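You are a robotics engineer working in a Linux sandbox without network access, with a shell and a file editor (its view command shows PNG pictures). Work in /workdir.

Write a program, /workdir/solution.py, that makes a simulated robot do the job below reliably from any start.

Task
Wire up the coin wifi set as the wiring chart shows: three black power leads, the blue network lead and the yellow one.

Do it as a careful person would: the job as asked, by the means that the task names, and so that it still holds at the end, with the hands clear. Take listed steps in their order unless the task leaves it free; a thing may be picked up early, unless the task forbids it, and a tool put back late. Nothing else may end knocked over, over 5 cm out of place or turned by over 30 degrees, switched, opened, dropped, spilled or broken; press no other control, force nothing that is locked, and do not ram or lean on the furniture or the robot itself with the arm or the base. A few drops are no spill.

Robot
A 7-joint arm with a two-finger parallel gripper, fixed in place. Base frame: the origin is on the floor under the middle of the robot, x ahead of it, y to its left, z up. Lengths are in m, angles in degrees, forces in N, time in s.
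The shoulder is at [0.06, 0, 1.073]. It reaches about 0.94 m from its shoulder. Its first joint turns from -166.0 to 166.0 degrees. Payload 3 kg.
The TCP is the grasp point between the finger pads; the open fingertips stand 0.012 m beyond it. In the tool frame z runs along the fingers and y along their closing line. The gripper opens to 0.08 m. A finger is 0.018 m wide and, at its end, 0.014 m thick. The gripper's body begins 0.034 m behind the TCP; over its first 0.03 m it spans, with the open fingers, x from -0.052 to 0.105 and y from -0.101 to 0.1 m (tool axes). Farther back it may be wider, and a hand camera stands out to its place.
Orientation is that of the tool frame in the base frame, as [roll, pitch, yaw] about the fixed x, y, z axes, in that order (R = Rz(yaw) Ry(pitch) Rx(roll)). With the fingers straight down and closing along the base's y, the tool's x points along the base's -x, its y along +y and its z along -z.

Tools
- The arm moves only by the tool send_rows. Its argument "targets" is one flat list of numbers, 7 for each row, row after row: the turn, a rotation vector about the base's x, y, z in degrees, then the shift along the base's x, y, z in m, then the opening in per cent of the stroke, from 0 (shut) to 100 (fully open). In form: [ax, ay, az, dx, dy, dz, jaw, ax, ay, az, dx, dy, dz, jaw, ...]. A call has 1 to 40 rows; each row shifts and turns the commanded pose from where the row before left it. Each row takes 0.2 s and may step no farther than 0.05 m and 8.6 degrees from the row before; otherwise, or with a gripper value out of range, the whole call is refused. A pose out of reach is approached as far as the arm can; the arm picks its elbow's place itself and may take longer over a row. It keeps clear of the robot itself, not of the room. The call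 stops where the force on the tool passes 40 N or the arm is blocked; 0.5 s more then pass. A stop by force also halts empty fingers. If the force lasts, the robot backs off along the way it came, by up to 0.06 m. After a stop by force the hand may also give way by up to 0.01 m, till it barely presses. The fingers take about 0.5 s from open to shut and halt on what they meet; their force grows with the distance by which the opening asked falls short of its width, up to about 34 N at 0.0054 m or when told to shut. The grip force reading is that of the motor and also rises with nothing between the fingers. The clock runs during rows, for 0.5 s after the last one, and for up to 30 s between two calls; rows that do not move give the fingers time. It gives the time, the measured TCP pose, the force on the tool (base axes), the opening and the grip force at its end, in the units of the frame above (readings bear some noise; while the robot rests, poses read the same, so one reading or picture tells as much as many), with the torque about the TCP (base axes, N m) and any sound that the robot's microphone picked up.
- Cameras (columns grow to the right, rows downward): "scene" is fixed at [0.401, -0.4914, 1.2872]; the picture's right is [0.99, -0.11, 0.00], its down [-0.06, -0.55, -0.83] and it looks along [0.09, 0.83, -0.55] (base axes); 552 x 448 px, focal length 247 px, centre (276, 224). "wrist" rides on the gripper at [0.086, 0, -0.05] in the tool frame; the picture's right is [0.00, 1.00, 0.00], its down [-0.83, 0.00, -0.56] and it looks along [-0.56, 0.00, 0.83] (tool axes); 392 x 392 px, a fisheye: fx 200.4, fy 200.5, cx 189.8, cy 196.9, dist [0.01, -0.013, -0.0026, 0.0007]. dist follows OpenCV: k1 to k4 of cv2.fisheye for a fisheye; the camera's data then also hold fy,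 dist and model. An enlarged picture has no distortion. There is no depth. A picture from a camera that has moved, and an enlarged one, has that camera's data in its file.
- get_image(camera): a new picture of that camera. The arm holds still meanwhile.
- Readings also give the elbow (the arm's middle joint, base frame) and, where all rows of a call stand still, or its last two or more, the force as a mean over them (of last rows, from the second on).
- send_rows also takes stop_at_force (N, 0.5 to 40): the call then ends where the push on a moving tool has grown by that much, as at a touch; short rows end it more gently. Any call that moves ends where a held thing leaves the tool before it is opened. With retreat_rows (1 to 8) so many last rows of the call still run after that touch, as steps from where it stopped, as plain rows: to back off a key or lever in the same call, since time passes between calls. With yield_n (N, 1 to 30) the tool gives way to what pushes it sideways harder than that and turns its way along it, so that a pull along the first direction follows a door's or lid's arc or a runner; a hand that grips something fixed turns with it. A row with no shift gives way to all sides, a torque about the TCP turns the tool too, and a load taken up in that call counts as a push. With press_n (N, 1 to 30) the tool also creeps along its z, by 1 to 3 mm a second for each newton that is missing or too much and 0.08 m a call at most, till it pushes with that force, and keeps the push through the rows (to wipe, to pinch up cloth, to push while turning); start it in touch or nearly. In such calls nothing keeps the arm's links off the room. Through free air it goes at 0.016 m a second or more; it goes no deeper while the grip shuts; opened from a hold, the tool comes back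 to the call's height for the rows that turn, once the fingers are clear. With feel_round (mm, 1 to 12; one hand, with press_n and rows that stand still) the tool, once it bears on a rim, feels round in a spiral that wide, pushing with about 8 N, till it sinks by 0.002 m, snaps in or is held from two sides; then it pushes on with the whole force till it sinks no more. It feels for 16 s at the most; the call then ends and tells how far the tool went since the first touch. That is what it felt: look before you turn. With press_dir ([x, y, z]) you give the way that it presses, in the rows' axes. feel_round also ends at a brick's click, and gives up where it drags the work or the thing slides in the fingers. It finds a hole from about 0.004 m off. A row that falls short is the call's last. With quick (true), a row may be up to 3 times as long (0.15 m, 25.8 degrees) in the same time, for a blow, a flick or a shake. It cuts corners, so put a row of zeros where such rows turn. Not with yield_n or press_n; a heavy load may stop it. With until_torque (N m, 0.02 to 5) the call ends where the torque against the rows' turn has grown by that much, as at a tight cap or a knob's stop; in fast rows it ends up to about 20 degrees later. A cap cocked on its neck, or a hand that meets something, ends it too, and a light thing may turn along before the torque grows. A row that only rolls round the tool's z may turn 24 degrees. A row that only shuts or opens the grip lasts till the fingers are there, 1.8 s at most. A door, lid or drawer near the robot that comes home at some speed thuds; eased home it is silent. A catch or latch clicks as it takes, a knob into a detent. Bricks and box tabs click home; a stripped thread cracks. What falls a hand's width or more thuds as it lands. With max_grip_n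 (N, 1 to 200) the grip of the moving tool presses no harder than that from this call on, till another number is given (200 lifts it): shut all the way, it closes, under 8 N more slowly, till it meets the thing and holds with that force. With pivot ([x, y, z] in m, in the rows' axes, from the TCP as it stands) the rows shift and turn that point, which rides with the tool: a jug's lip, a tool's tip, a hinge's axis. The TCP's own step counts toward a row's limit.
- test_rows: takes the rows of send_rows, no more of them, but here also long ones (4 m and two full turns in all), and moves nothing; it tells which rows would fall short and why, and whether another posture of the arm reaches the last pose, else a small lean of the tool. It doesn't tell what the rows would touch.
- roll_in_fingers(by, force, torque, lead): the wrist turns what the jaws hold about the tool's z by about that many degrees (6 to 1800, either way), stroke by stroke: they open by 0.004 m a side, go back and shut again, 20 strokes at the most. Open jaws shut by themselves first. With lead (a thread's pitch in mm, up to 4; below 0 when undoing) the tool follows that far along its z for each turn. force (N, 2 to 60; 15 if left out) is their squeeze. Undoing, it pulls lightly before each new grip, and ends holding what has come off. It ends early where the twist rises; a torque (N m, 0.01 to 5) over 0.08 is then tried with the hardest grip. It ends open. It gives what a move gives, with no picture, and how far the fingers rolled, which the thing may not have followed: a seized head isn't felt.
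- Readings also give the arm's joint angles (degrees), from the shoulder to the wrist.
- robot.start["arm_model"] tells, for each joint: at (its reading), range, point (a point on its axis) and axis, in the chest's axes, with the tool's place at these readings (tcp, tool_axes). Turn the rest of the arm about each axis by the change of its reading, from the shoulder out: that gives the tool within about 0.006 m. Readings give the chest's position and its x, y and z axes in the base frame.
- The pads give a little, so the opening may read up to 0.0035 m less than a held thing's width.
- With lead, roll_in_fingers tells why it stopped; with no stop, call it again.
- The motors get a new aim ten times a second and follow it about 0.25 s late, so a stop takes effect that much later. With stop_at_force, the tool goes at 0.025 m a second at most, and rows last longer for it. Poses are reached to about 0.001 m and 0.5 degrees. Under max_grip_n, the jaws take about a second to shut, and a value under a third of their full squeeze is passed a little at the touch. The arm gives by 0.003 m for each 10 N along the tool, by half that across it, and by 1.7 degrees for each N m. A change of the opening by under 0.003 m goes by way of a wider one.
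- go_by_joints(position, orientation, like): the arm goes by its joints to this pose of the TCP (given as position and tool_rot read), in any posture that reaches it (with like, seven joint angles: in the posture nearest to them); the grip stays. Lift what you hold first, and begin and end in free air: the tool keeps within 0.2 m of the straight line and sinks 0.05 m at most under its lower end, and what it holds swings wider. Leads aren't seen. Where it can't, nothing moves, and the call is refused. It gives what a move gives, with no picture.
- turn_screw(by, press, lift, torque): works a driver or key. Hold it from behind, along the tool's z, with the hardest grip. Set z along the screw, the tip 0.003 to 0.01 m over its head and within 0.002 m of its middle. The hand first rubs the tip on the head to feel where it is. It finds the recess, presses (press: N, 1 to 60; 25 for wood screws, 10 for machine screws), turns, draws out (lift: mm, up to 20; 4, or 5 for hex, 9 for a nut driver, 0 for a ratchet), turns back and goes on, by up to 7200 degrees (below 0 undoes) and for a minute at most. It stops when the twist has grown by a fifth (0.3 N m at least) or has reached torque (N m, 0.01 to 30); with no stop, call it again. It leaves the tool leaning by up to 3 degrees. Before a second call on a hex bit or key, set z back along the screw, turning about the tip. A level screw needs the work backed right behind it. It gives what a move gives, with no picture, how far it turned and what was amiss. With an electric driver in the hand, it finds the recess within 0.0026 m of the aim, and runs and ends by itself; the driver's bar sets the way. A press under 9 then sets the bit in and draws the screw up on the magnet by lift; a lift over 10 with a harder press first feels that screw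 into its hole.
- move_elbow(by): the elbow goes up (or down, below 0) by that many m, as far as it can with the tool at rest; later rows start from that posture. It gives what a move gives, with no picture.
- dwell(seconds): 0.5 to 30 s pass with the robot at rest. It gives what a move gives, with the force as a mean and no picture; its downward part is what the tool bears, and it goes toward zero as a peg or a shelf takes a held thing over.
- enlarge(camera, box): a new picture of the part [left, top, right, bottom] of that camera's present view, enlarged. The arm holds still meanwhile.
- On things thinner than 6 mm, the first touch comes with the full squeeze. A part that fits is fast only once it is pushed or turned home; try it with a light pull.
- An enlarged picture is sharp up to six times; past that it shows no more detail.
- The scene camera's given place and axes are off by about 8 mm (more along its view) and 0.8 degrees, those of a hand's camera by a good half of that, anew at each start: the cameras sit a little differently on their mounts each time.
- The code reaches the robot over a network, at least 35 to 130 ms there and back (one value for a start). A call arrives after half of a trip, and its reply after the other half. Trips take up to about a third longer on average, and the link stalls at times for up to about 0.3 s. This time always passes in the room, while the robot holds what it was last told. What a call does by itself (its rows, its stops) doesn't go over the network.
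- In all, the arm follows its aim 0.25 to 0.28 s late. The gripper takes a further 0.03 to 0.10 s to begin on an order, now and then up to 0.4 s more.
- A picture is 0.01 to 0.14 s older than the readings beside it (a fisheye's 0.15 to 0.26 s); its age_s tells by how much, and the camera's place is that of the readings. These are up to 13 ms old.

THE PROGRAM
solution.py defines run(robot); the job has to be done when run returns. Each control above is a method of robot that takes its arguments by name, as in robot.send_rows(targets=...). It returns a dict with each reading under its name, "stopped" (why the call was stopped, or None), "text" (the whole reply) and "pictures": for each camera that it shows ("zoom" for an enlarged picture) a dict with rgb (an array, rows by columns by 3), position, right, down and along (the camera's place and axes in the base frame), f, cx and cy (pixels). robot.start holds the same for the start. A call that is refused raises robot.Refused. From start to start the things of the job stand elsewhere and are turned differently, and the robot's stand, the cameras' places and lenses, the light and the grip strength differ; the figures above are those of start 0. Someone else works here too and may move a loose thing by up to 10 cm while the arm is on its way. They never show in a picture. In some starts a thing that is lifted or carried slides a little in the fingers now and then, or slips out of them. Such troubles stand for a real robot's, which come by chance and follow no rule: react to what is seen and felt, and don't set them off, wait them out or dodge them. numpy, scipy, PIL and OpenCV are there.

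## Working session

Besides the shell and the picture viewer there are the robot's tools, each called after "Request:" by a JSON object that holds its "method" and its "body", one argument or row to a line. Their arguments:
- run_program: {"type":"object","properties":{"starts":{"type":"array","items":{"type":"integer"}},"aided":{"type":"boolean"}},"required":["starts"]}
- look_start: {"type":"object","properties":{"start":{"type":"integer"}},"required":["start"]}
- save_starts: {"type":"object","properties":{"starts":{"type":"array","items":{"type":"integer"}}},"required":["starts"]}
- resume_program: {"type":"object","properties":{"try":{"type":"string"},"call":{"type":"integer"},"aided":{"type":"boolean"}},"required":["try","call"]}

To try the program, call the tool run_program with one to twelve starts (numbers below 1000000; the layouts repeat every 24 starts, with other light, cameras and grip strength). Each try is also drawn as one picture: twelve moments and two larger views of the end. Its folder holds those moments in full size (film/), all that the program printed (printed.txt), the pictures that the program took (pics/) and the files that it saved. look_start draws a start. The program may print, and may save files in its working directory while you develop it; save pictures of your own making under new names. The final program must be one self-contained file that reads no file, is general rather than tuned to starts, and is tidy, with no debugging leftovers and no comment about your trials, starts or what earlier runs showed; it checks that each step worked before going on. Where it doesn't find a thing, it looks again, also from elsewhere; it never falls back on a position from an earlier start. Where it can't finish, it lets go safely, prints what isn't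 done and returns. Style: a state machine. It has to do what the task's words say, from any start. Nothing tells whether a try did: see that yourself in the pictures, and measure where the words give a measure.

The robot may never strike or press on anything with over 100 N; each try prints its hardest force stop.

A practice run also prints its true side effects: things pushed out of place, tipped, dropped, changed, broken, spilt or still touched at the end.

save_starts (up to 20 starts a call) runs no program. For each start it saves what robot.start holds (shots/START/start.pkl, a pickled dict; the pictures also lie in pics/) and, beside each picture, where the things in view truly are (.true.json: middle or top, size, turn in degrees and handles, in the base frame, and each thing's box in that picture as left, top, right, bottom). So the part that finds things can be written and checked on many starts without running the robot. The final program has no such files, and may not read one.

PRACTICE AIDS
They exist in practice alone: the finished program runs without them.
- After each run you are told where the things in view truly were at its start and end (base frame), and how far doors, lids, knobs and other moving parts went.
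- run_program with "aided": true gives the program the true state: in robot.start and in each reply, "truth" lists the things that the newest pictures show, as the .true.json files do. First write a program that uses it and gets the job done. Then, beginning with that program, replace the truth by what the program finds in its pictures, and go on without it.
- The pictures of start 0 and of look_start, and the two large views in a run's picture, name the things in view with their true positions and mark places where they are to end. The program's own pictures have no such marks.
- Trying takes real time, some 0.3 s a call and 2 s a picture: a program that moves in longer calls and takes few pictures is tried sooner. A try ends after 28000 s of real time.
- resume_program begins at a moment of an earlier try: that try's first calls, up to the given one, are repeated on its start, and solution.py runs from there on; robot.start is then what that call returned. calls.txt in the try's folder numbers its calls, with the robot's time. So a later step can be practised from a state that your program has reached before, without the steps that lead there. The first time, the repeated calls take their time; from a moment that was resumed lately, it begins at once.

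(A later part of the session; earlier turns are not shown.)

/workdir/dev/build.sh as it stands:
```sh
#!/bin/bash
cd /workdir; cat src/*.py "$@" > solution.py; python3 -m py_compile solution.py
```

```bash
cd /workdir; cp old/src_l/h_job.py src/h_job.py; diff -r src old/src_l && echo reverted; cat src/d_sockets.py src/e_sheet.py
```

```text
reverted


# ---------------------------------------------------------------- sockets

# The set, left to right: each socket's kind and its place along the row.
SOCKETS = {
    "modem 9 V": ("power", 0.450), "modem LAN": ("net", 0.390),
    "hub 5 V": ("power", 0.275), "hub 24 V": ("power", 0.225), "hub 9 V": ("power", 0.175),
    "timer 5 V": ("power", 0.060), "timer NET IN": ("net", 0.0), "timer NET OUT": ("net", -0.060),
    "aerial LAN": ("net", -0.177), "aerial 24 V": ("power", -0.233),
}
SOCKET_Z = 0.025
HOLE = {"power": (0.0033, 0.0033), "net": (0.0066, 0.0046)}      # half width and half height


def hole_outline(kind):
    """Points on a hole's edge with their outward normals, side by side in four equal groups."""
    a, b = HOLE[kind]
    if kind == "power":
        t = np.radians(np.arange(32) * 11.25 - 39.375)
        normals = np.c_[np.cos(t), np.sin(t)]
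        return normals * a, normals
    normals = np.repeat([[1.0, 0], [0, 1], [-1, 0], [0, -1]], 8, axis=0)
    along = np.tile(np.linspace(-0.75, 0.75, 8), 4)[:, None] * normals[:, ::-1]
    return (normals + along) * [a, b], normals


def face_picture(view, row, centre, half, res):
    """Log brightness of the face plane round centre (row frame): columns run along y, rows along z."""
    ny, nz = int(half[0] / res), int(half[1] / res)
    y, z = np.meshgrid(np.arange(-ny, ny + 1) * res, np.arange(-nz, nz + 1) * res)
    light = view.rgb[..., :2].astype(np.float32) @ np.float32([0.7, 0.3])
    return view.sample(row.world(centre + np.stack([0 * y, y, z], -1)), light), np.array([ny, nz])


def hole_response(face, kind, res):
    """How well a dark hole with a lighter rim fits at each pixel, judged by its weakest side."""
    g = cv2.GaussianBlur(np.log(face + 12), (0, 0), 0.0003 / res)
    gy, gz = (cv2.Sobel(g, cv2.CV_32F, *d, scale=0.000125 / res) for d in ((1, 0), (0, 1)))
    points, normals = hole_outline(kind)
    sides, r = [], int(0.008 / res)
    for side in np.arange(32).reshape(4, 8):
        slope = normals[side].mean(0)
        kernel = np.zeros((2 * r + 1, 2 * r + 1), np.float32)
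        np.add.at(kernel, tuple(np.round(points[side] / res + r).astype(int).T[::-1]), 1 / 8)
        edge = cv2.filter2D(float(slope[0]) * gy + float(slope[1]) * gz, -1, kernel)
        sides.append(cv2.dilate(edge, np.ones((3, 3))))
    return 0.75 * np.min(sides, axis=0) + 0.25 * np.mean(sides, axis=0)


def centre_hole(view, row, centre, kind):
    """The hole's middle on the face plane from its edge, to a fraction of a pixel; None if no edge fits."""
    res = 0.0001
    face, mid = face_picture(view, row, centre, (0.010, 0.008), res)
    face = cv2.GaussianBlur(face, (0, 0), 1.5)
    points, normals = hole_outline(kind)
    t = np.arange(-14, 15) * res
    at = (points[:, None] + normals[:, None] * t[:, None]) / res + mid
    slope = np.gradient(ndimage.map_coordinates(face, [at[..., 1], at[..., 0]], order=1), axis=1)
    weight = np.maximum(slope - 0.6 * slope.max(1, keepdims=True), 0) + 1e-9
    edge = (weight * t).sum(1) / weight.sum(1)
    A = np.c_[normals, normals ** 2]
    fit = least_squares(lambda q: (A @ q - edge) / 0.00015, np.zeros(4), loss="cauchy", x_scale=0.001)
    if np.mean(abs(fit.fun) < 2) < 0.75:
        return None
    return centre + np.r_[0, fit.x[:2]]


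def find_sockets(view, row, expected, reach):
    """Pixels of the sockets of one device, each within reach of its expected place (row frame)."""
    res, maps = 0.0004, {}
    for name, centre in expected.items():
        face, mid = face_picture(view, row, centre, (reach + 0.012, reach + 0.010), res)
        maps[name] = hole_response(face, SOCKETS[name][0], res)
    total = sum(np.sqrt(cv2.dilate(m, np.ones((11, 11))).clip(0, 0.6)) for m in maps.values())
    y, z = np.meshgrid(np.arange(total.shape[1]) - mid[0], np.arange(total.shape[0]) - mid[1])
    total[np.maximum(abs(y), abs(z)) > reach / res] = 0
    best = np.unravel_index(cv2.GaussianBlur(total, (0, 0), 2).argmax(), total.shape)
    found = {}
    for name, m in maps.items():
        m = np.where(np.hypot(y - y[best], z - z[best]) < 0.005 / res, cv2.GaussianBlur(m, (0, 0), 1), 0)
        k = np.unravel_index(m.argmax(), m.shape)
        centre = expected[name] + np.array([0, y[k], z[k]]) * res
        for _ in range(2):
            if centre is not None:
                centre = centre_hole(view, row, centre, SOCKETS[name][0])
        if m[k] > 0.06 and centre is not None:
            found[name] = view.pixel(row.world(centre))
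    return found


def socket_place(name):
    return np.array([0.0, SOCKETS[name][1], SOCKET_Z])


def adjust(sightings, row):
    """Row frame and camera mount that best explain the sockets' pixels; also the misses in mm."""
    def misses(q):
        frame, out = Frame(row.o + q[6:9], row.yaw + np.degrees(q[9])), []
        for view, name, uv in sightings:
            p = frame.world(socket_place(name))
            out.append((view.remount(q).pixel(p) - uv) / view.f * np.linalg.norm(p - view.p) * 1000)
        return frame, np.ravel(out)

    def residuals(q):
        frame, miss = misses(q)
        return np.r_[miss / 0.2, q[:3] / 0.005, q[3:6] / 0.01, (frame.o[2] - TABLE_Z) / 0.005]

    q = least_squares(residuals, np.zeros(10), loss="soft_l1", x_scale=0.001).x
    frame, miss = misses(q)
    return frame, q[:6], np.linalg.norm(miss.reshape(-1, 2), axis=1)


# ---------------------------------------------------------------- the table seen from above

TABLE_EDGE = -0.30      # the table's front edge in the row frame
CABLE_Z, PLUG_Z = 0.002, 0.006
SRGB_FOOT = 14          # with this added, light and colour cast merely scale a picture's values
WOOD = np.float32([175, 162, 128])      # the table in plain light, to which all pictures are brought


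def over_wood(rgb, table, res):
    """A picture of the table divided by the bare wood's own colour and shading."""
    a = rgb.astype(np.float32) + SRGB_FOOT
    small = cv2.resize(np.dstack([a, table.astype(np.float32)]), None, fx=0.25, fy=0.25, interpolation=cv2.INTER_AREA)
    light, tint, wood = np.log(small[..., 1]), np.log(small[..., 1:3] / small[..., :1]), small[..., 3] > 0.99
    if wood.any():
        wood &= light > np.percentile(light[wood], 70) - 0.5
        wood &= abs(tint - np.median(tint[wood], axis=0)).max(2) < 0.10
    small *= (cv2.erode(wood.astype(np.float32), np.ones((3, 3))) + 1e-4 * wood)[..., None]
    small = cv2.GaussianBlur(small, (0, 0), 0.002 / res) + 0.02 * cv2.GaussianBlur(small, (0, 0), 0.008 / res)
    small += 1e-4 * small.mean((0, 1)) + 1e-12
    bare = cv2.resize(small[..., :3] / small[..., 3:], a.shape[1::-1])
    a /= bare
    a[..., 0] = np.where(bare[..., 0] > 250 + SRGB_FOOT, a[..., :2].min(2), a[..., 0])      # where the wood's red is overexposed
    return np.maximum(1 - (1 - a) * (WOOD + SRGB_FOOT) / (WOOD + 3), 0.01)


class Sheet:
    """Enlarged pictures from one place, laid on the table in the row frame and sorted by colour."""

    def __init__(self, views, row, lo, hi, res):
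        self.lo, self.res, self.eye = np.array(lo, float), res, row.local(views[0].p)
        self.shape = tuple(int(n) for n in np.ceil((np.array(hi) - lo) / res))
        x = self.lo[0] + np.arange(self.shape[0])[:, None] * res
        table = ((x > TABLE_EDGE + 0.003) & (x < -0.001)).astype(np.float32)
        total, weight = np.zeros(self.shape + (3,), np.float32), np.zeros(self.shape, np.float32)
        for view in views:
            lens = np.array([[view.f, 0, view.cx - 0.5], [0, view.fy, view.cy - 0.5], [0, 0, 1]])
            H = lens @ view.R.T @ np.c_[row.R[:, 1] * res, row.R[:, 0] * res, row.world([*lo, CABLE_Z]) - view.p]
            fade = np.outer(*(ramp(np.minimum(np.arange(n), np.arange(n)[::-1]), 1, 25) for n in view.rgb.shape[:2]))
            rgb, inside = (cv2.warpPerspective(image, H, self.shape[::-1], flags=cv2.INTER_LINEAR | cv2.WARP_INVERSE_MAP)
                           for image in (view.rgb, fade.astype(np.float32)))
            inside *= table
            left, top, width, height = cv2.boundingRect((inside > 0).view(np.uint8))
            if min(width, height) > 24:
                part = np.s_[top:top + height, left:left + width]
                total[part] += inside[part][..., None] * over_wood(rgb[part], inside[part] > 0, res)
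                weight[part] += inside[part]
        self.seen = (weight > 0).astype(np.float32)
        r, g, b = cv2.split((total + 1e-9) / (weight[..., None] + 1e-9))
        cool, warm = ramp(b / r, 1.7, 2.3), (r + g) / 2 - b
        blue, yellow = ramp(b - r, 0.1, 0.5) * cool, ramp(warm, 0.15, 0.55)
        dark, grey = ramp(g, 0.8, 0.45), ramp(b / r, 1.02, 1.22)
        plain = 1 - np.maximum(cool, ramp(warm, 0.1, 0.3))
        black = np.maximum(dark * (0.35 + 0.65 * grey), ramp(b / r, 1.15, 1.3) * ramp(r, 0.9, 0.6))
        stout = cv2.dilate(cv2.erode(ramp(g, 0.7, 0.6), self.disc(0.008)), self.disc(0.036))
        black = np.maximum(black, ramp(g, 0.45, 0.33) * (1 - stout)) * plain       # a thin cable hardly shows its own tint
        self.ink = {"black": black, "blue": blue, "yellow": yellow}
        self.signed = {name: (ink - 0.5) * self.seen for name, ink in self.ink.items()}
        self.metal = np.maximum(grey * ramp(b, 0.45, 0.7), ramp(np.minimum(r, b), 1.1, 1.3)) * (1 - yellow)
        self.by_blue = cv2.dilate(blue, self.disc(0.02))        # here shadows on the wood are tinted and look like things
        sheen = self.by_blue * ramp(cv2.erode(g, self.disc(0.0015)), 0.35, 0.45)
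        self.thing = np.maximum(np.maximum(black, self.metal) * (1 - sheen), np.maximum(blue, yellow))

    def disc(self, size):
        return cv2.getStructuringElement(cv2.MORPH_ELLIPSE, (int(size / self.res) | 1,) * 2)

    def place(self, index):
        return self.lo + np.asarray(index) * self.res

    def flat(self, points):
        """Where points in the room show on the sheet (x, y)."""
        points = np.asarray(points, float)
        return self.eye[:2] + (points - self.eye)[..., :2] * (self.eye[2] - CABLE_Z) / (self.eye[2] - points[..., 2:])

    def lift(self, xy, z):
        """The point at height z that shows at xy."""
        return np.r_[self.eye[:2] + (xy - self.eye[:2]) * (self.eye[2] - z) / (self.eye[2] - CABLE_Z), z]

    def at(self, layer, xy):
        """Values of a layer at a 2-D grid of places."""
        k = ((xy - self.lo) / self.res).astype(np.float32)
        return cv2.remap(layer, k[..., 1], k[..., 0], cv2.INTER_LINEAR)


# ---------------------------------------------------------------- plugs

def barrel(x0, r0, x1, r1):
    t = np.arange(12) * np.pi / 6
    return np.vstack([np.c_[np.full(12, x), r * np.cos(t), r * np.sin(t)] for x, r in ((x0, r0), (x1, r1))])


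def block(x0, x1, y, z):
    return box_edges(x0, x1, -y, y, -z, z, n=2)


# Each kind's tip, body and boot about the plug's middle, with x towards the tip.
SHAPES = {
    "power": (barrel(0.0135, 0.0027, 0.022, 0.0025), barrel(-0.0135, 0.006, 0.0135, 0.006),
              barrel(-0.023, 0.003, -0.0135, 0.0044)),
    "net": (block(0.013, 0.025, 0.0058, 0.004), block(-0.013, 0.013, 0.0073, 0.0056),
            barrel(-0.023, 0.003, -0.013, 0.0044)),
}
KIND = {"black": "power", "blue": "net", "yellow": "net"}
HALF_WIDTH = {"power": 0.006, "net": 0.0075}


class Plug:
    """A plug's middle and the way that its tip points, in the row frame."""

    def __init__(self, colour, p, yaw, score=0.0):
        self.colour, self.kind, self.p, self.yaw, self.score = colour, KIND[colour], np.array(p, float), wrap(yaw), score

    def parts(self):
        return [self.p + shape @ turn(UP, self.yaw).T for shape in SHAPES[self.kind]]

    def axis(self, back=0.013, ahead=0.013):
        return self.p + np.linspace(-back, ahead, 9)[:, None] * heading(self.yaw)

    def rear(self):
        return self.p - 0.023 * heading(self.yaw)

    def offset(self, other):
        """How far the ends of two plugs lie from each other."""
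        return np.linalg.norm(self.axis() - other.axis(), axis=1).max()


def stencil(sheet, plug):
    """Masks of a plug's tip, its coloured part and the rim round it as the sheet shows them, along its own axes."""
    half = np.round(np.array([0.036, 0.019]) / sheet.res).astype(int)
    masks = []
    for part in plug.parts():
        k = (sheet.flat(part) - sheet.flat(plug.p)) @ turn(UP, plug.yaw)[:2, :2] / sheet.res + half
        fine = np.zeros(3 * (2 * half + 1), np.uint8)
        cv2.fillConvexPoly(fine, cv2.convexHull(np.round(3 * k[:, ::-1] + 1).astype(np.int32)), 1)
        masks.append(cv2.resize(fine.astype(np.float32), None, fx=1 / 3, fy=1 / 3, interpolation=cv2.INTER_AREA))
    tip, body, boot = masks
    solid = np.maximum(body, boot)
    away = cv2.distanceTransform((np.maximum(solid, tip) < 0.5).astype(np.uint8), cv2.DIST_L2, 3) * sheet.res
    u, v = (np.indices(tip.shape) - half[:, None, None]) * sheet.res
    rim = (away < 0.0035) * (1 - np.maximum(solid, tip)) * (u > u[boot > 0.5].min() + 0.001)
    return tip * (1 - solid), solid, rim.astype(np.float32), u, v


def fit_plug(sheet, plug, reach=0.008, swing=18):
    """The plug moved to where its outline fits the sheet best, with a score from 0 to about 1."""
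    for shift, angles in ((reach, np.arange(-swing, swing + 1, 6)), (0.003, np.arange(-4, 5, 1.0))):
        tip, solid, rim, u, v = stencil(sheet, plug)
        middle, n = sheet.flat(plug.p), int(shift / sheet.res)
        grid = (np.dstack(np.indices(np.add(tip.shape, 2 * n))) - np.array(tip.shape) // 2 - n) * sheet.res
        fits = []
        for angle in angles:
            xy = middle + grid @ turn(UP, plug.yaw + angle)[:2, :2].T
            fit = cv2.matchTemplate(sheet.at(sheet.signed[plug.colour], xy), solid - 0.9 * rim, cv2.TM_CCORR) / solid.sum()
            if plug.kind == "power":
                fit += 0.2 * cv2.matchTemplate(sheet.at(sheet.metal, xy), tip / tip.sum(), cv2.TM_CCORR)
            fits.append(fit)
        fits = np.array(fits)
        weight = np.maximum(fits - fits.max() + 0.01, 0)
        a, i, j = ndimage.center_of_mass(weight)
        yaw = plug.yaw + np.interp(a, np.arange(len(angles)), angles)
        middle = middle + turn(UP, yaw)[:2, :2] @ (np.array([i, j]) - n) * sheet.res
        plug = Plug(plug.colour, sheet.lift(middle, plug.p[2]), yaw)
    xy = middle + np.dstack([u, v]) @ turn(UP, plug.yaw)[:2, :2].T
    colour, metal, seen = (sheet.at(layer, xy) for layer in (sheet.ink[plug.colour], sheet.metal, sheet.seen))

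    def share(layer, mask):
        return float((layer * mask).sum() / ((mask * (0.2 + 0.8 * seen)).sum() + 1e-6))

    flanks = [share(colour, solid * (side * v > 0.003) * (end * u > 0)) for side in (-1, 1) for end in (-1, 1)]
    around, ahead = (share(ramp(colour, 0.4, 0.7), mask) for mask in (rim, rim * (u > 0.014)))
    plug.score = (0.6 * share(colour, solid) + 0.4 * np.sort(flanks)[:2].mean() + 0.3 * share(colour, solid * (u < -0.017))
                  + 0.5 * min(share(metal, tip), 0.4) + 0.15 * ramp(around, 0.02, 0) - 0.6 * around - 0.3 * ahead - 0.5)
    return plug


def depth_in_socket(sheet, plug):
    """How far ahead of a seated plug's place the shoulder of its body shows; below 0 it stands out."""
    u, v = np.meshgrid(np.arange(0, -0.024, -0.0003), np.arange(-0.012, 0.0121, 0.0003))
    ink = sheet.at(sheet.ink[plug.colour], sheet.flat(plug.p + np.dstack([u, v, 0 * u])))
    width = ramp(ink, 0.4, 0.8).sum(0) * 0.0003
    narrow = (width < np.median(width[5:30]) - 0.002) & (u[0] < -0.007)
    return 0.013 + np.r_[u[0, narrow], -0.024][0]


def find_plugs(sheet, colour, count, taken=()):
    """Up to count loose plugs of a colour, the clearest first; taken are plugs already known."""
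    step = 0.002 / sheet.res
    ink = cv2.resize(sheet.ink[colour], None, fx=1 / step, fy=1 / step, interpolation=cv2.INTER_AREA)
    grid, width = (np.dstack(np.indices((17, 17))) - 8) * 0.002, HALF_WIDTH[KIND[colour]]
    best, way = np.zeros_like(ink), np.zeros_like(ink)
    for yaw in range(0, 180, 15):
        u, v = abs(grid @ turn(UP, yaw)[:2, :2]).transpose(2, 0, 1)
        core = ramp(u, 0.014, 0.012) * ramp(v, width + 0.0005, width - 0.0015)
        rim = ramp(u, 0.014, 0.012) * ramp(abs(v - width - 0.003), 0.003, 0.001)
        fit = cv2.filter2D(ink, -1, (core / core.sum() - 0.5 * rim / rim.sum()).astype(np.float32))
        way[fit > best], best = yaw, np.maximum(best, fit)
    peaks = np.argwhere((best == cv2.dilate(best, np.ones((5, 5)))) & (best > 0.4))
    fits = []
    for i, j in sorted(peaks, key=lambda k: -best[tuple(k)])[:2 * count + len(taken) + 4]:
        p = sheet.lift(sheet.place((np.array([i, j]) + 0.5) * step), PLUG_Z)
        fits += [fit_plug(sheet, Plug(colour, p, way[i, j] + flip)) for flip in (0, 180)]
    found = []
    for plug in sorted(fits, key=lambda f: -f.score):
        others = [sheet.flat(other.axis(0.02, 0.016)) for other in (*taken, *found)]
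        if plug.score > 0.31 and all(cKDTree(o).query(sheet.flat(plug.axis(0.008, 0.008)))[0].min() > 0.007 for o in others):
            found.append(plug)
    return found[:count]
```

```bash
cd /workdir; cat src/f_cables.py; sed -n 270,288p src/h_job.py
```

```text
# ---------------------------------------------------------------- following cables

CABLE_LENGTH = {"black": 0.555, "blue": 0.535, "yellow": 0.358}      # from boot to boot
PLUG_LENGTH = 0.048
STRIDE = 0.003


def cable_costs(sheet, colour, plugs):
    """What it costs to follow a cable across each spot: nothing on it, a little where it may be hidden."""
    own = cv2.GaussianBlur(sheet.ink[colour], (0, 0), 0.001 / sheet.res)
    cover = np.max([ink for name, ink in sheet.ink.items() if name != colour], axis=0)
    bodies = np.zeros(sheet.shape, np.float32)
    for plug in plugs:
        for part in plug.parts()[:2]:
            k = (sheet.flat(part) - sheet.lo) / sheet.res
            cv2.fillConvexPoly(bodies, cv2.convexHull(np.round(k[:, ::-1]).astype(np.int32)), 1)
    cover = cv2.dilate(np.maximum(cover, bodies), np.ones((3, 3)))
    return np.minimum(3 * ramp(own * (1 - bodies), 0.8, 0.0) ** 2, 3 - 2.4 * cover)


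def follow(sheet, costs, colour, plug, others):
    """Follow the cable from a plug along all its likely ways.

    Gives the best (cost, path) to each of the other plugs, the (cost, path) of ways that leave the picture,
    and the path as far as the cable shows clearly.
    """
    turns = np.radians([-28, -16, -8, -3, 0, 3, 8, 16, 28])
    bend = 1.5 * abs(turns) + 7 * turns ** 2
    mouths = np.array([sheet.flat(other.rear()) for other in others]).reshape(-1, 2)
    inward = np.radians([other.yaw for other in others])
    xy = sheet.flat(plug.rear()) + np.array([[0, 0], [1, 0], [-1, 0], [0, 1], [0, -1]]) * 0.0015
    way, cost = np.full(5, np.radians(plug.yaw + 180)), np.zeros(5)
    trail, joins, exits, clearest = [], {}, {}, (np.inf,)

    def path(step, k):
        points = []
        for places, parents in trail[step::-1]:
            points.append(places[k])
            k = parents[k]
        return np.array(points[::-1])

    for step in range(int(1.2 * CABLE_LENGTH[colour] / STRIDE)):
        parent = np.repeat(np.arange(len(way)), len(turns))
        way, cost = (way[:, None] + turns).ravel(), (cost[:, None] + bend).ravel()
        xy = xy[parent] + STRIDE * np.c_[np.cos(way), np.sin(way)]
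        k = tuple(np.clip(np.round((xy - sheet.lo) / sheet.res).astype(int), 0, np.array(sheet.shape) - 1).T)
        cost = cost + costs[k]
        order = np.argsort(cost)
        order = order[cost[order] < cost.min() + 14]
        cells = np.floor(np.c_[xy / 0.0012, way % (2 * np.pi) / 0.14])[order] @ [1e7, 1e3, 1]
        keep = order[np.sort(np.unique(cells, return_index=True)[1])][:900]
        gone = (sheet.seen[k] == 0)[keep] | (xy[keep] < sheet.lo).any(1) | (xy[keep] > sheet.place(sheet.shape)).any(1)
        xy, way, cost = xy[keep], way[keep], cost[keep]
        trail.append((xy, parent[keep]))
        if step * STRIDE < CABLE_LENGTH[colour]:
            clearest = min(clearest, (cost[0] - 0.4 * step, step, 0))
        for i in np.flatnonzero(gone)[:20]:
            spot = tuple(np.round(xy[i] / 0.01))
            if cost[i] < exits.get(spot, (np.inf,))[0]:
                exits[spot] = cost[i], step, i
        miss = np.linalg.norm(xy[:, None] - mouths, axis=2)
        total = cost[:, None] + (miss / 0.003) ** 2 + 14 * (1 - np.cos(way[:, None] - inward))
        total += min((((step + 1) * STRIDE - CABLE_LENGTH[colour]) / 0.014) ** 2, 12)
        for j, i in enumerate(total.argmin(0)):
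            if miss[i, j] < 0.006 and total[i, j] < joins.get(j, (np.inf,))[0]:
                joins[j] = total[i, j], step, i
        cost = np.where(gone, np.inf, cost)
        if cost.min() > 90:
            break
    return ({j: (c, path(step, i)) for j, (c, step, i) in joins.items()},
            [(c, path(step, i)) for c, step, i in sorted(exits.values())[:6]], path(*clearest[1:]))


def course(sheet, plug, mate, plugs):
    """Points along a lead from a plug's tip on. Where that plug wasn't found, the lead is followed from its mate."""
    start = plug or mate
    joins, _, path = follow(sheet, cable_costs(sheet, start.colour, plugs), start.colour, start, [mate] if plug and mate else [])
    if joins and joins[0][0] < 45:
        path = joins[0][1]
    elif plug and len(path) > 7:
        ways = unit(path[3:] - path[:-3])
        path = path[:3 + np.r_[(ways[3:] * ways[:-3]).sum(1) < 0.78, True].argmax()]
    if plug:
        way, unseen = heading(plug.yaw)[:2], 0.0
    else:
        path = path[::-1]
        way, unseen = unit(path[0] - path[:6][-1]), CABLE_LENGTH[mate.colour] - len(path) * STRIDE
    return np.vstack([path[0] + np.arange(PLUG_LENGTH + unseen, 0, -STRIDE)[:, None] * way, path])


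def link_costs(sheet, ends, plugs):
    """For each two black plugs, how unlikely it looks that one cable joins them."""
    costs, links = cable_costs(sheet, "black", plugs), np.full((6, 6), 32.0)
    traced = [follow(sheet, costs, "black", end, ends) for end in ends]
    for i, j in itertools.combinations(range(len(ends)), 2):
        ways = [50.0] + [traced[a][0][b][0] for a, b in ((i, j), (j, i)) if b in traced[a][0]]
        for (cost_a, a), (cost_b, b) in itertools.product(traced[i][1], traced[j][1]):
            apart = np.linalg.norm(a[-1] - b[-1])
            if apart > 0.003 and (len(a) + len(b)) * STRIDE + apart < CABLE_LENGTH["black"] + 0.02:
                ways.append(cost_a + cost_b + 14 + 20 * apart)
        links[i, j] = links[j, i] = min(ways)
    return links


class Pairing:
    """Which of the six black plugs share a lead, judged from the cables and from how the plugs have moved."""

    ORDERS = np.array(list(itertools.permutations(range(6))))
    WAYS = np.array([m for m in ORDERS if (m[m] == range(6)).all() and (m != range(6)).all()])

    def __init__(self):
        self.ends, self.handled, self.cost = None, [], np.zeros(len(self.WAYS))

    def moved(self, plug, now):
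        """The hand has taken this plug and left it as now (None: nobody knows where)."""
        for i, end in enumerate(self.ends or ()):
            if plug and end is plug:
                self.ends[i] = now
                self.handled.append(i)

    def update(self, sheet, plugs):
        """Match the plugs with those of the last look; where that leaves a doubt, follow the cables."""
        found = [plug for plug in plugs if plug.colour == "black"]
        ends = (found + [None] * 6)[:6]

        def apart(old, new):
            return np.array([[a.offset(b) if a and b else np.nan for b in new] for a in old])

        if self.ends is None:
            beside = np.nan_to_num(np.clip((apart(ends, ends) - 0.05) / 0.015, 0, 5), nan=3)
            cost = beside[range(6), self.WAYS].sum(1) / 2
        else:
            lost, fixed = np.moveaxis([[(bool(a) != bool(b), a in plugs and a is not b) for b in ends] for a in self.ends], 2, 0)
            to_lose = np.array([[min(end.p[0] - TABLE_EDGE, 0.15) if end and end.p[0] < -0.2 else 0.15] for end in self.ends])
            surprise = np.log1p((np.nan_to_num(apart(self.ends, ends)) + to_lose.clip(0.01) * lost) / 0.003) + 10 * fixed
            cost = np.full(len(self.WAYS), np.inf)
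            same = (self.WAYS[:, self.ORDERS][:, None] == self.ORDERS[:, self.WAYS].swapaxes(0, 1)).all(3)
            for k, way in enumerate(self.WAYS):
                move = surprise * np.where(np.isin(way, self.handled), 2.4, 3.8)[:, None]     # a handled plug drags its mate
                total = self.cost[k] + move[range(6), self.ORDERS].sum(1)
                cost = np.minimum(cost, np.where(same[:, k], total, np.inf).min(1))
        if np.sort(cost)[1] < cost.min() + 12:
            seen = link_costs(sheet, found, plugs)[range(6), self.WAYS].sum(1) / 2
            cost = cost + 0.5 * np.maximum(seen - seen.min() - 3, 0)
        self.ends, self.handled, self.cost = ends, [], np.minimum(cost - cost.min(), 25)

    def pairs(self):
        return [(self.ends[i], self.ends[j]) for i, j in enumerate(self.WAYS[self.cost.argmin()]) if i < j]
        return self.finish

    def survey(self):
        arm, sightings = self.arm, []
        for nearer in (0.0, 0.02, -0.02):
            for place, angles, devices in SURVEY:
                wide = self.point_camera(place + nearer * UP, angles)
                for device in devices:
                    expected = {name: socket_place(name) for name in SOCKETS if name.startswith(device)}
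                    view = arm.zoom(wide, np.vstack([p + block(0, 0, 0.025, 0.02) for p in expected.values()]))
                    sightings += [(view, *found) for found in find_sockets(view, arm.frame, expected, 0.025).items()]
            if len(sightings) >= 10:
                row, arm.mount, miss = adjust(sightings, arm.frame)
                arm.work_in(row)
                if len({name.split()[0] for (_, name, _), m in zip(sightings, miss) if m < 0.6}) >= 3 and np.median(miss) < 0.5:
                    return self.scan
        print("The sockets were not found.")
        return self.finish
```

```bash
cd /workdir; dev/build.sh; wc -l solution.py; grep -n "open(\|truth\|pickle\|log(" solution.py; cp solution.py old/clean_l.py
```

```text
1724 solution.py
356:    g = cv2.GaussianBlur(np.log(face + 12), (0, 0), 0.0003 / res)
444:    light, tint, wood = np.log(small[..., 1]), np.log(small[..., 1:3] / small[..., :1]), small[..., 3] > 0.99
```

Request:
{"method": "run_program", "body": {
  "starts": [2000,2001,2002,2003,2004,2005,2006,2007,2008,2009,2010,2011]
}}

```text
start 2000: the program ran to its end; ended at 727 s after 540 calls; force stops 0; side effects: none; picture: runs/050_start2000/film.png
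truly, at the start (base frame, m): power lead middle [0.56, 0.326, 0.742]; power plug middle [0.523, 0.169, 0.746], turned 174.0 degrees; power plug middle [0.563, 0.165, 0.746], turned 174.0 degrees; power lead middle [0.53, -0.206, 0.742]; power plug middle [0.436, -0.074, 0.746], turned 30.0 degrees; power plug middle [0.459, -0.062, 0.746], turned 29.0 degrees; power lead middle [0.488, 0.179, 0.745]; power plug middle [0.407, 0.042, 0.746], turned 158.0 degrees; power plug middle [0.445, 0.027, 0.746], turned 158.0 degrees; blue network lead middle [0.399, 0.317, 0.742]; blue network plug middle [0.418, 0.16, 0.746], turned -166.0 degrees; blue network plug middle [0.457, 0.169, 0.746], turned -166.0 degrees; yellow network lead middle [0.539, -0.079, 0.743]; yellow network plug middle [0.513, 0.031, 0.746], turned 4.0 degrees; yellow network plug middle [0.553, 0.035, 0.746], turned 3.0 degrees
truly, at the end (base frame, m): power lead middle [0.473, 0.242, 0.759]; power plug middle [0.596, 0.11, 0.766], turned 90.0 degrees; power plug middle [0.596, 0.385, 0.766], turned -90.0 degrees; power lead middle [0.521, -0.074, 0.767]; power plug middle [0.596, 0.159, 0.766], turned 92.0 degrees; power plug middle [0.596, -0.298, 0.766], turned -90.0 degrees; power lead middle [0.448, 0.119, 0.75]; power plug middle [0.596, -0.005, 0.767], turned -89.0 degrees; power plug middle [0.596, 0.21, 0.765], turned -89.0 degrees; blue network lead middle [0.503, 0.134, 0.752]; blue network plug middle [0.598, 0.325, 0.765], turned -89.0 degrees; blue network plug middle [0.598, -0.065, 0.766], turned -90.0 degrees; yellow network lead middle [0.565, -0.199, 0.751]; yellow network plug middle [0.598, -0.242, 0.765], turned 90.0 degrees; yellow network plug middle [0.598, -0.125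, 0.767], turned -90.0 degrees

start 2001: the program ran to its end; ended at 954 s after 714 calls; force stops 0; side effects: none; picture: runs/050_start2001/film.png
truly, at the start (base frame, m): power lead middle [0.162, 0.632, 0.742]; power plug middle [0.279, 0.521, 0.746], turned -126.0 degrees; power plug middle [0.302, 0.553, 0.746], turned -127.0 degrees; power lead middle [0.384, 0.203, 0.742]; power plug middle [0.299, 0.34, 0.746], turned 25.0 degrees; power plug middle [0.335, 0.357, 0.746], turned 25.0 degrees; power lead middle [0.108, 0.498, 0.742]; power plug middle [0.193, 0.36, 0.746], turned -141.0 degrees; power plug middle [0.224, 0.385, 0.746], turned -141.0 degrees; blue network lead middle [0.256, 0.587, 0.744]; blue network plug middle [0.286, 0.437, 0.746], turned -162.0 degrees; blue network plug middle [0.324, 0.45, 0.746], turned -162.0 degrees; yellow network lead middle [0.475, 0.313, 0.743]; yellow network plug middle [0.398, 0.396, 0.746], turned 33.0 degrees; yellow network plug middle [0.431, 0.417, 0.746], turned 33.0 degrees
truly, at the end (base frame, m): power lead middle [0.287, 0.506, 0.758]; power plug middle [0.425, 0.489, 0.766], turned -45.0 degrees; power plug middle [0.273, 0.641, 0.766], turned -45.0 degrees; power lead middle [0.393, 0.407, 0.751]; power plug middle [0.308, 0.605, 0.765], turned -45.0 degrees; power plug middle [0.631, 0.281, 0.766], turned -48.0 degrees; power lead middle [0.145, 0.577, 0.753]; power plug middle [0.344, 0.57, 0.766], turned -45.0 degrees; power plug middle [0.149, 0.765, 0.765], turned -45.0 degrees; blue network lead middle [0.268, 0.515, 0.757]; blue network plug middle [0.468, 0.448, 0.765], turned -45.0 degrees; blue network plug middle [0.193, 0.723, 0.766], turned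 -45.0 degrees; yellow network lead middle [0.552, 0.307, 0.754]; yellow network plug middle [0.511, 0.405, 0.765], turned -45.0 degrees; yellow network plug middle [0.594, 0.322, 0.766], turned -45.0 degrees

start 2002: the program ran to its end; ended at 997 s after 683 calls; force stops 0; side effects: none; picture: runs/050_start2002/film.png
truly, at the start (base frame, m): power lead middle [0.261, 0.566, 0.743]; power plug middle [0.387, 0.467, 0.746], turned -121.0 degrees; power plug middle [0.41, 0.5, 0.746], turned -121.0 degrees; power lead middle [0.426, 0.289, 0.744]; power plug middle [0.293, 0.38, 0.746], turned 47.0 degrees; power plug middle [0.32, 0.412, 0.746], turned 50.0 degrees; power lead middle [0.113, 0.374, 0.697]; power plug middle [0.243, 0.301, 0.746], turned 69.0 degrees; power plug middle [0.247, 0.34, 0.746], turned 75.0 degrees; blue network lead middle [0.135, 0.614, 0.743]; blue network plug middle [0.219, 0.477, 0.746], turned -142.0 degrees; blue network plug middle [0.245, 0.503, 0.746], turned -137.0 degrees; yellow network lead middle [0.478, 0.273, 0.744]; yellow network plug middle [0.422, 0.378, 0.746], turned 13.0 degrees; yellow network plug middle [0.467, 0.38, 0.746], turned 29.0 degrees
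truly, at the end (base frame, m): power lead middle [0.207, 0.569, 0.755]; power plug middle [0.184, 0.729, 0.765], turned -45.0 degrees; power plug middle [0.379, 0.535, 0.766], turned -45.0 degrees; power lead middle [0.435, 0.343, 0.753]; power plug middle [0.344, 0.57, 0.766], turned -44.0 degrees; power plug middle [0.668, 0.247, 0.766], turned 135.0 degrees; power lead middle [0.295, 0.438, 0.754]; power plug middle [0.308, 0.605, 0.766], turned 135.0 degrees; power plug middle [0.46, 0.453, 0.765], turned -43.0 degrees; blue network lead middle [0.313, 0.501, 0.757]; blue network plug middle [0.504, 0.412, 0.766], turned 135.0 degrees; blue network plug middle [0.228, 0.688, 0.767], turned -45.0 degrees; yellow network lead middle [0.524, 0.255, 0.763]; yellow network plug middle [0.546, 0.37, 0.766], turned 135.0 degrees; yellow network plug middle [0.629, 0.287, 0.766], turned -45.0 degrees

start 2003: the program ran to its end; ended at 922 s after 684 calls; force stops 1, the hardest at 40 N; side effects: none; picture: runs/050_start2003/film.png
truly, at the start (base frame, m): power lead middle [0.137, 0.555, 0.746]; power plug middle [0.267, 0.464, 0.746], turned 52.0 degrees; power plug middle [0.288, 0.5, 0.746], turned 68.0 degrees; power lead middle [0.442, 0.249, 0.742]; power plug middle [0.348, 0.381, 0.746], turned 29.0 degrees; power plug middle [0.383, 0.4, 0.746], turned 29.0 degrees; power lead middle [0.204, 0.378, 0.742]; power plug middle [0.312, 0.276, 0.746], turned -148.0 degrees; power plug middle [0.346, 0.297, 0.746], turned -148.0 degrees; blue network lead middle [0.081, 0.568, 0.743]; blue network plug middle [0.166, 0.43, 0.746], turned -141.0 degrees; blue network plug middle [0.176, 0.45, 0.746], turned -141.0 degrees; yellow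 network lead middle [0.488, 0.212, 0.744]; yellow network plug middle [0.409, 0.294, 0.746], turned 34.0 degrees; yellow network plug middle [0.443, 0.316, 0.746], turned 34.0 degrees
truly, at the end (base frame, m): power lead middle [0.194, 0.473, 0.751]; power plug middle [0.379, 0.464, 0.766], turned 135.0 degrees; power plug middle [0.185, 0.658, 0.766], turned 137.0 degrees; power lead middle [0.438, 0.27, 0.751]; power plug middle [0.344, 0.499, 0.766], turned -44.0 degrees; power plug middle [0.668, 0.176, 0.766], turned -45.0 degrees; power lead middle [0.29, 0.343, 0.748]; power plug middle [0.46, 0.383, 0.765], turned -45.0 degrees; power plug middle [0.308, 0.535, 0.765], turned -45.0 degrees; blue network lead middle [0.292, 0.399, 0.758]; blue network plug middle [0.504, 0.34, 0.767], turned 136.0 degrees; blue network plug middle [0.228, 0.617, 0.766], turned 135.0 degrees; yellow network lead middle [0.513, 0.18, 0.751]; yellow network plug middle [0.547, 0.299, 0.766], turned -45.0 degrees; yellow network plug middle [0.629, 0.216, 0.765], turned -45.0 degrees

start 2004: the program ran to its end; ended at 818 s after 687 calls; force stops 0; side effects: none; picture: runs/050_start2004/film.png
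truly, at the start (base frame, m): power lead middle [0.159, 0.653, 0.742]; power plug middle [0.282, 0.549, 0.746], turned -121.0 degrees; power plug middle [0.305, 0.582, 0.746], turned -119.0 degrees; power lead middle [0.33, 0.28, 0.742]; power plug middle [0.23, 0.406, 0.746], turned 31.0 degrees; power plug middle [0.264, 0.427, 0.746], turned 31.0 degrees; power lead middle [0.018, 0.505, 0.732]; power plug middle [0.14, 0.4, 0.746], turned -120.0 degrees; power plug middle [0.161, 0.435, 0.746], turned -121.0 degrees; blue network lead middle [0.064, 0.622, 0.742]; blue network plug middle [0.177, 0.508, 0.746], turned -131.0 degrees; blue network plug middle [0.197, 0.543, 0.746], turned -123.0 degrees; yellow network lead middle [0.403, 0.387, 0.743]; yellow network plug middle [0.333, 0.476, 0.746], turned 28.0 degrees; yellow network plug middle [0.368, 0.495, 0.746], turned 28.0 degrees
truly, at the end (base frame, m): power lead middle [0.211, 0.529, 0.748]; power plug middle [0.238, 0.676, 0.766], turned -45.0 degrees; power plug middle [0.39, 0.524, 0.766], turned -45.0 degrees; power lead middle [0.362, 0.403, 0.753]; power plug middle [0.273, 0.64, 0.766], turned -43.0 degrees; power plug middle [0.596, 0.317, 0.766], turned -47.0 degrees; power lead middle [0.124, 0.623, 0.749]; power plug middle [0.114, 0.8, 0.766], turned -42.0 degrees; power plug middle [0.308, 0.605, 0.766], turned -45.0 degrees; blue network lead middle [0.216, 0.541, 0.751]; blue network plug middle [0.433, 0.483, 0.766], turned -46.0 degrees; blue network plug middle [0.158, 0.759, 0.766], turned -44.0 degrees; yellow network lead middle [0.455, 0.357, 0.765]; yellow network plug middle [0.476, 0.44, 0.765], turned -45.0 degrees; yellow network plug middle [0.558, 0.357, 0.767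], turned -45.0 degrees

start 2005: the program ran to its end; ended at 652 s after 515 calls; force stops 0; side effects: none; picture: runs/050_start2005/film.png
truly, at the start (base frame, m): power lead middle [0.25, 0.675, 0.742]; power plug middle [0.315, 0.527, 0.746], turned -149.0 degrees; power plug middle [0.35, 0.548, 0.746], turned -149.0 degrees; power lead middle [0.527, 0.338, 0.742]; power plug middle [0.367, 0.364, 0.746], turned 66.0 degrees; power plug middle [0.377, 0.38, 0.746], turned 87.0 degrees; power lead middle [0.136, 0.471, 0.742]; power plug middle [0.258, 0.365, 0.746], turned -124.0 degrees; power plug middle [0.28, 0.399, 0.746], turned -124.0 degrees; blue network lead middle [0.207, 0.57, 0.742]; blue network plug middle [0.295, 0.438, 0.746], turned -139.0 degrees; blue network plug middle [0.325, 0.464, 0.746], turned -139.0 degrees; yellow network lead middle [0.529, 0.411, 0.743]; yellow network plug middle [0.468, 0.471, 0.746], turned 24.0 degrees; yellow network plug middle [0.42, 0.47, 0.746], turned 67.0 degrees
truly, at the end (base frame, m): power lead middle [0.359, 0.456, 0.751]; power plug middle [0.379, 0.605, 0.766], turned -45.0 degrees; power plug middle [0.531, 0.453, 0.766], turned -45.0 degrees; power lead middle [0.522, 0.344, 0.754]; power plug middle [0.738, 0.246, 0.766], turned -46.0 degrees; power plug middle [0.415, 0.569, 0.766], turned 140.0 degrees; power lead middle [0.265, 0.55, 0.749]; power plug middle [0.255, 0.729, 0.766], turned -44.0 degrees; power plug middle [0.45, 0.535, 0.766], turned -45.0 degrees; blue network lead middle [0.361, 0.468, 0.754]; blue network plug middle [0.575, 0.412, 0.766], turned -45.0 degrees; blue network plug middle [0.299, 0.688, 0.766], turned -45.0 degrees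; yellow network lead middle [0.582, 0.252, 0.753]; yellow network plug middle [0.617, 0.37, 0.766], turned -45.0 degrees; yellow network plug middle [0.7, 0.287, 0.766], turned -45.0 degrees

start 2006: the program ran to its end; ended at 564 s after 475 calls; force stops 0; side effects: none; picture: runs/050_start2006/film.png
truly, at the start (base frame, m): power lead middle [0.348, 0.641, 0.743]; power lead middle [0.451, 0.277, 0.742]; power plug middle [0.336, 0.391, 0.746], turned 38.0 degrees; power plug middle [0.368, 0.415, 0.746], turned 38.0 degrees; power lead middle [0.116, 0.638, 0.742]; power plug middle [0.204, 0.502, 0.746], turned -140.0 degrees; power plug middle [0.235, 0.528, 0.746], turned -140.0 degrees; blue network lead middle [0.296, 0.653, 0.744]; blue network plug middle [0.318, 0.499, 0.746], turned -163.0 degrees; blue network plug middle [0.362, 0.505, 0.746], turned -159.0 degrees; yellow network lead middle [0.625, 0.395, 0.743]; yellow network plug middle [0.523, 0.445, 0.746], turned 53.0 degrees; yellow network plug middle [0.547, 0.477, 0.746], turned 53.0 degrees
truly, at the end (base frame, m): power lead middle [0.358, 0.527, 0.749]; power plug middle [0.379, 0.676, 0.765], turned -45.0 degrees; power plug middle [0.531, 0.524, 0.765], turned -46.0 degrees; power lead middle [0.507, 0.409, 0.749]; power plug middle [0.414, 0.641, 0.766], turned -45.0 degrees; power plug middle [0.738, 0.317, 0.766], turned -46.0 degrees; power lead middle [0.246, 0.607, 0.75]; power plug middle [0.449, 0.606, 0.766], turned -45.0 degrees; power plug middle [0.255, 0.8, 0.766], turned -45.0 degrees; blue network lead middle [0.368, 0.552, 0.755]; blue network plug middle [0.299, 0.759, 0.766], turned -45.0 degrees; blue network plug middle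 [0.575, 0.483, 0.766], turned -45.0 degrees; yellow network lead middle [0.586, 0.362, 0.753]; yellow network plug middle [0.7, 0.358, 0.766], turned -45.0 degrees; yellow network plug middle [0.617, 0.441, 0.766], turned -45.0 degrees

start 2007: the program ran to its end; ended at 643 s after 513 calls; force stops 0; side effects: none; picture: runs/050_start2007/film.png
truly, at the start (base frame, m): power lead middle [0.25, 0.595, 0.742]; power plug middle [0.357, 0.475, 0.746], turned -131.0 degrees; power plug middle [0.384, 0.505, 0.746], turned -131.0 degrees; power lead middle [0.45, 0.298, 0.742]; power plug middle [0.311, 0.356, 0.746], turned 81.0 degrees; power plug middle [0.318, 0.395, 0.746], turned 81.0 degrees; power lead middle [-0.009, 0.568, 0.743]; power plug middle [0.101, 0.454, 0.746], turned -130.0 degrees; power plug middle [0.126, 0.481, 0.746], turned -116.0 degrees; blue network lead middle [0.02, 0.622, 0.743]; blue network plug middle [0.155, 0.544, 0.746], turned -122.0 degrees; blue network plug middle [0.173, 0.579, 0.746], turned -108.0 degrees; yellow network lead middle [0.506, 0.361, 0.743]; yellow network plug middle [0.396, 0.391, 0.746], turned 65.0 degrees; yellow network plug middle [0.413, 0.427, 0.746], turned 65.0 degrees
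truly, at the end (base frame, m): power lead middle [0.33, 0.45, 0.749]; power plug middle [0.273, 0.641, 0.766], turned -44.0 degrees; power plug middle [0.426, 0.488, 0.766], turned -43.0 degrees; power lead middle [0.408, 0.38, 0.751]; power plug middle [0.309, 0.605, 0.766], turned -44.0 degrees; power plug middle [0.632, 0.282, 0.766], turned -45.0 degrees; power lead middle [0.16, 0.565, 0.749]; power plug middle [0.344, 0.57, 0.766], turned -45.0 degrees; power plug middle [0.149, 0.764, 0.766], turned -44.0 degrees; blue network lead middle [0.241, 0.512, 0.752]; blue network plug middle [0.469, 0.448, 0.766], turned -46.0 degrees; blue network plug middle [0.193, 0.723, 0.766], turned -45.0 degrees; yellow network lead middle [0.472, 0.292, 0.75]; yellow network plug middle [0.511, 0.405, 0.766], turned -45.0 degrees; yellow network plug middle [0.594, 0.322, 0.765], turned -45.0 degrees

start 2008: the program ran to its end; ended at 548 s after 475 calls; force stops 0; side effects: none; picture: runs/050_start2008/film.png
truly, at the start (base frame, m): power lead middle [0.136, 0.722, 0.742]; power plug middle [0.196, 0.572, 0.746], turned -151.0 degrees; power plug middle [0.231, 0.592, 0.746], turned -151.0 degrees; power lead middle [0.458, 0.218, 0.742]; power plug middle [0.352, 0.34, 0.746], turned 34.0 degrees; power plug middle [0.385, 0.362, 0.746], turned 34.0 degrees; power lead middle [0.174, 0.547, 0.745]; power plug middle [0.308, 0.46, 0.746], turned -114.0 degrees; power plug middle [0.324, 0.497, 0.746], turned -114.0 degrees; blue network lead middle [0.08, 0.563, 0.742]; blue network plug middle [0.207, 0.468, 0.746], turned -119.0 degrees; blue network plug middle [0.227, 0.503, 0.746], turned -119.0 degrees; yellow network lead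 middle [0.481, 0.318, 0.743]; yellow network plug middle [0.417, 0.412, 0.746], turned 24.0 degrees; yellow network plug middle [0.453, 0.429, 0.746], turned 24.0 degrees
truly, at the end (base frame, m): power lead middle [0.164, 0.607, 0.75]; power plug middle [0.343, 0.57, 0.765], turned -45.0 degrees; power plug middle [0.149, 0.765, 0.766], turned -45.0 degrees; power lead middle [0.402, 0.373, 0.75]; power plug middle [0.308, 0.605, 0.766], turned -45.0 degrees; power plug middle [0.632, 0.282, 0.766], turned -46.0 degrees; power lead middle [0.22, 0.512, 0.75]; power plug middle [0.425, 0.489, 0.766], turned -45.0 degrees; power plug middle [0.273, 0.641, 0.766], turned -45.0 degrees; blue network lead middle [0.25, 0.503, 0.752]; blue network plug middle [0.469, 0.448, 0.767], turned -45.0 degrees; blue network plug middle [0.193, 0.723, 0.766], turned -45.0 degrees; yellow network lead middle [0.474, 0.29, 0.752]; yellow network plug middle [0.511, 0.405, 0.766], turned -45.0 degrees; yellow network plug middle [0.594, 0.323, 0.766], turned -45.0 degrees

start 2009: the program ran to its end; ended at 1149 s after 807 calls; force stops 0; side effects: none; picture: runs/050_start2009/film.png
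truly, at the start (base frame, m): power lead middle [0.212, 0.665, 0.742]; power lead middle [0.569, 0.346, 0.743]; power lead middle [0.12, 0.601, 0.742]; power plug middle [0.232, 0.484, 0.746], turned -129.0 degrees; power plug middle [0.257, 0.515, 0.746], turned -129.0 degrees; blue network lead middle [0.322, 0.631, 0.746]; blue network plug middle [0.354, 0.478, 0.746], turned -158.0 degrees; blue network plug middle [0.391, 0.492, 0.746], turned -158.0 degrees; yellow network lead middle [0.56, 0.378, 0.745]; yellow network plug middle [0.48, 0.454, 0.746], turned 32.0 degrees; yellow network plug middle [0.507, 0.481, 0.746], turned 34.0 degrees
truly, at the end (base frame, m): power lead middle [0.331, 0.526, 0.75]; power plug middle [0.379, 0.676, 0.766], turned 135.0 degrees; power plug middle [0.531, 0.524, 0.766], turned 135.0 degrees; power lead middle [0.254, 0.617, 0.76]; power plug middle [0.448, 0.605, 0.766], turned 135.0 degrees; power plug middle [0.255, 0.799, 0.766], turned -54.0 degrees; power lead middle [0.515, 0.414, 0.751]; power plug middle [0.738, 0.317, 0.766], turned -45.0 degrees; power plug middle [0.415, 0.64, 0.765], turned 135.0 degrees; blue network lead middle [0.389, 0.565, 0.757]; blue network plug middle [0.575, 0.483, 0.765], turned -45.0 degrees; blue network plug middle [0.299, 0.759, 0.766], turned -45.0 degrees; yellow network lead middle [0.584, 0.321, 0.752]; yellow network plug middle [0.617, 0.44, 0.767], turned -45.0 degrees; yellow network plug middle [0.7, 0.358, 0.766], turned -45.0 degrees

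start 2010: the program ran to its end; ended at 654 s after 508 calls; force stops 0; side effects: none; picture: runs/050_start2010/film.png
truly, at the start (base frame, m): power lead middle [0.201, 0.644, 0.742]; power plug middle [0.282, 0.504, 0.746], turned -142.0 degrees; power plug middle [0.314, 0.528, 0.746], turned -142.0 degrees; power lead middle [0.425, 0.262, 0.742]; power plug middle [0.306, 0.37, 0.746], turned 41.0 degrees; power plug middle [0.336, 0.396, 0.746], turned 41.0 degrees; power lead middle [0.123, 0.534, 0.743]; power plug middle [0.199, 0.391, 0.746], turned -146.0 degrees; power plug middle [0.227, 0.414, 0.746], turned -138.0 degrees; blue network lead middle [0.087, 0.625, 0.743]; blue network plug middle [0.193, 0.511, 0.746], turned -130.0 degrees; blue network plug middle [0.221, 0.536, 0.746], turned -131.0 degrees; yellow network lead middle [0.484, 0.365, 0.743]; yellow network plug middle [0.381, 0.414, 0.746], turned 55.0 degrees; yellow network plug middle [0.404, 0.446, 0.746], turned 55.0 degrees
truly, at the end (base frame, m): power lead middle [0.127, 0.63, 0.753]; power plug middle [0.308, 0.606, 0.766], turned -45.0 degrees; power plug middle [0.114, 0.8, 0.765], turned -45.0 degrees; power lead middle [0.366, 0.411, 0.749]; power plug middle [0.273, 0.641, 0.766], turned -45.0 degrees; power plug middle [0.597, 0.317, 0.766], turned -45.0 degrees; power lead middle [0.196, 0.509, 0.748]; power plug middle [0.389, 0.524, 0.766], turned -46.0 degrees; power plug middle [0.238, 0.676, 0.766], turned -45.0 degrees; blue network lead middle [0.231, 0.557, 0.753]; blue network plug middle [0.157, 0.759, 0.765], turned -44.0 degrees; blue network plug middle [0.433, 0.483, 0.765], turned -45.0 degrees; yellow network lead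 middle [0.439, 0.324, 0.752]; yellow network plug middle [0.476, 0.44, 0.767], turned -45.0 degrees; yellow network plug middle [0.559, 0.358, 0.766], turned -45.0 degrees

start 2011: the program ran to its end; ended at 715 s after 566 calls; force stops 0; side effects: none; picture: runs/050_start2011/film.png
truly, at the start (base frame, m): power lead middle [0.205, 0.652, 0.743]; power plug middle [0.282, 0.515, 0.746], turned -148.0 degrees; power plug middle [0.317, 0.537, 0.746], turned -148.0 degrees; power lead middle [0.457, 0.309, 0.742]; power plug middle [0.298, 0.338, 0.746], turned 73.0 degrees; power plug middle [0.31, 0.376, 0.746], turned 73.0 degrees; power lead middle [-0.025, 0.589, 0.742]; power plug middle [0.095, 0.481, 0.746], turned -125.0 degrees; power plug middle [0.118, 0.514, 0.746], turned -125.0 degrees; blue network lead middle [0.147, 0.611, 0.742]; blue network plug middle [0.197, 0.46, 0.746], turned -154.0 degrees; blue network plug middle [0.233, 0.478, 0.746], turned -154.0 degrees; yellow network lead middle [0.494, 0.388, 0.743]; yellow network plug middle [0.393, 0.432, 0.746], turned 64.0 degrees; yellow network plug middle [0.411, 0.468, 0.746], turned 64.0 degrees
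truly, at the end (base frame, m): power lead middle [0.235, 0.467, 0.749]; power plug middle [0.273, 0.641, 0.766], turned -45.0 degrees; power plug middle [0.425, 0.489, 0.766], turned -45.0 degrees; power lead middle [0.407, 0.382, 0.757]; power plug middle [0.632, 0.282, 0.766], turned -47.0 degrees; power plug middle [0.309, 0.605, 0.766], turned 137.0 degrees; power lead middle [0.14, 0.571, 0.748]; power plug middle [0.344, 0.57, 0.766], turned -45.0 degrees; power plug middle [0.149, 0.765, 0.766], turned -45.0 degrees; blue network lead middle [0.263, 0.518, 0.756]; blue network plug middle [0.469, 0.448, 0.766], turned -45.0 degrees; blue network plug middle [0.193, 0.724, 0.766], turned -45.0 degrees; yellow network lead middle [0.469, 0.295, 0.753]; yellow network plug middle [0.511, 0.405, 0.766], turned -45.0 degrees; yellow network plug middle [0.594, 0.323, 0.766], turned -45.0 degrees
```

```bash
cd /workdir; ls runs/050_start2003 runs/050_start2003/film; cat runs/050_*/printed.txt | head; head -5 runs/050_start2003/calls.txt | cut -c1-300; grep -n -i "force\b.*N\|passed\|40 N" runs/050_start2003/calls.txt | cut -c1-260 | head -20
```

```text
runs/050_start2003:
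calls.txt
film
film.png
pics
printed.txt
solution.py

runs/050_start2003/film:
00_0s.png
01_43s.png
02_72s.png
03_121s.png
04_155s.png
05_223s.png
06_278s.png
07_388s.png
08_482s.png
09_691s.png
10_811s.png
11_922s.png
1 0.8 s send_rows
2 3.7 s send_rows
3 4.8 s dwell
4 4.9 s get_image
5 7.8 s send_rows
```

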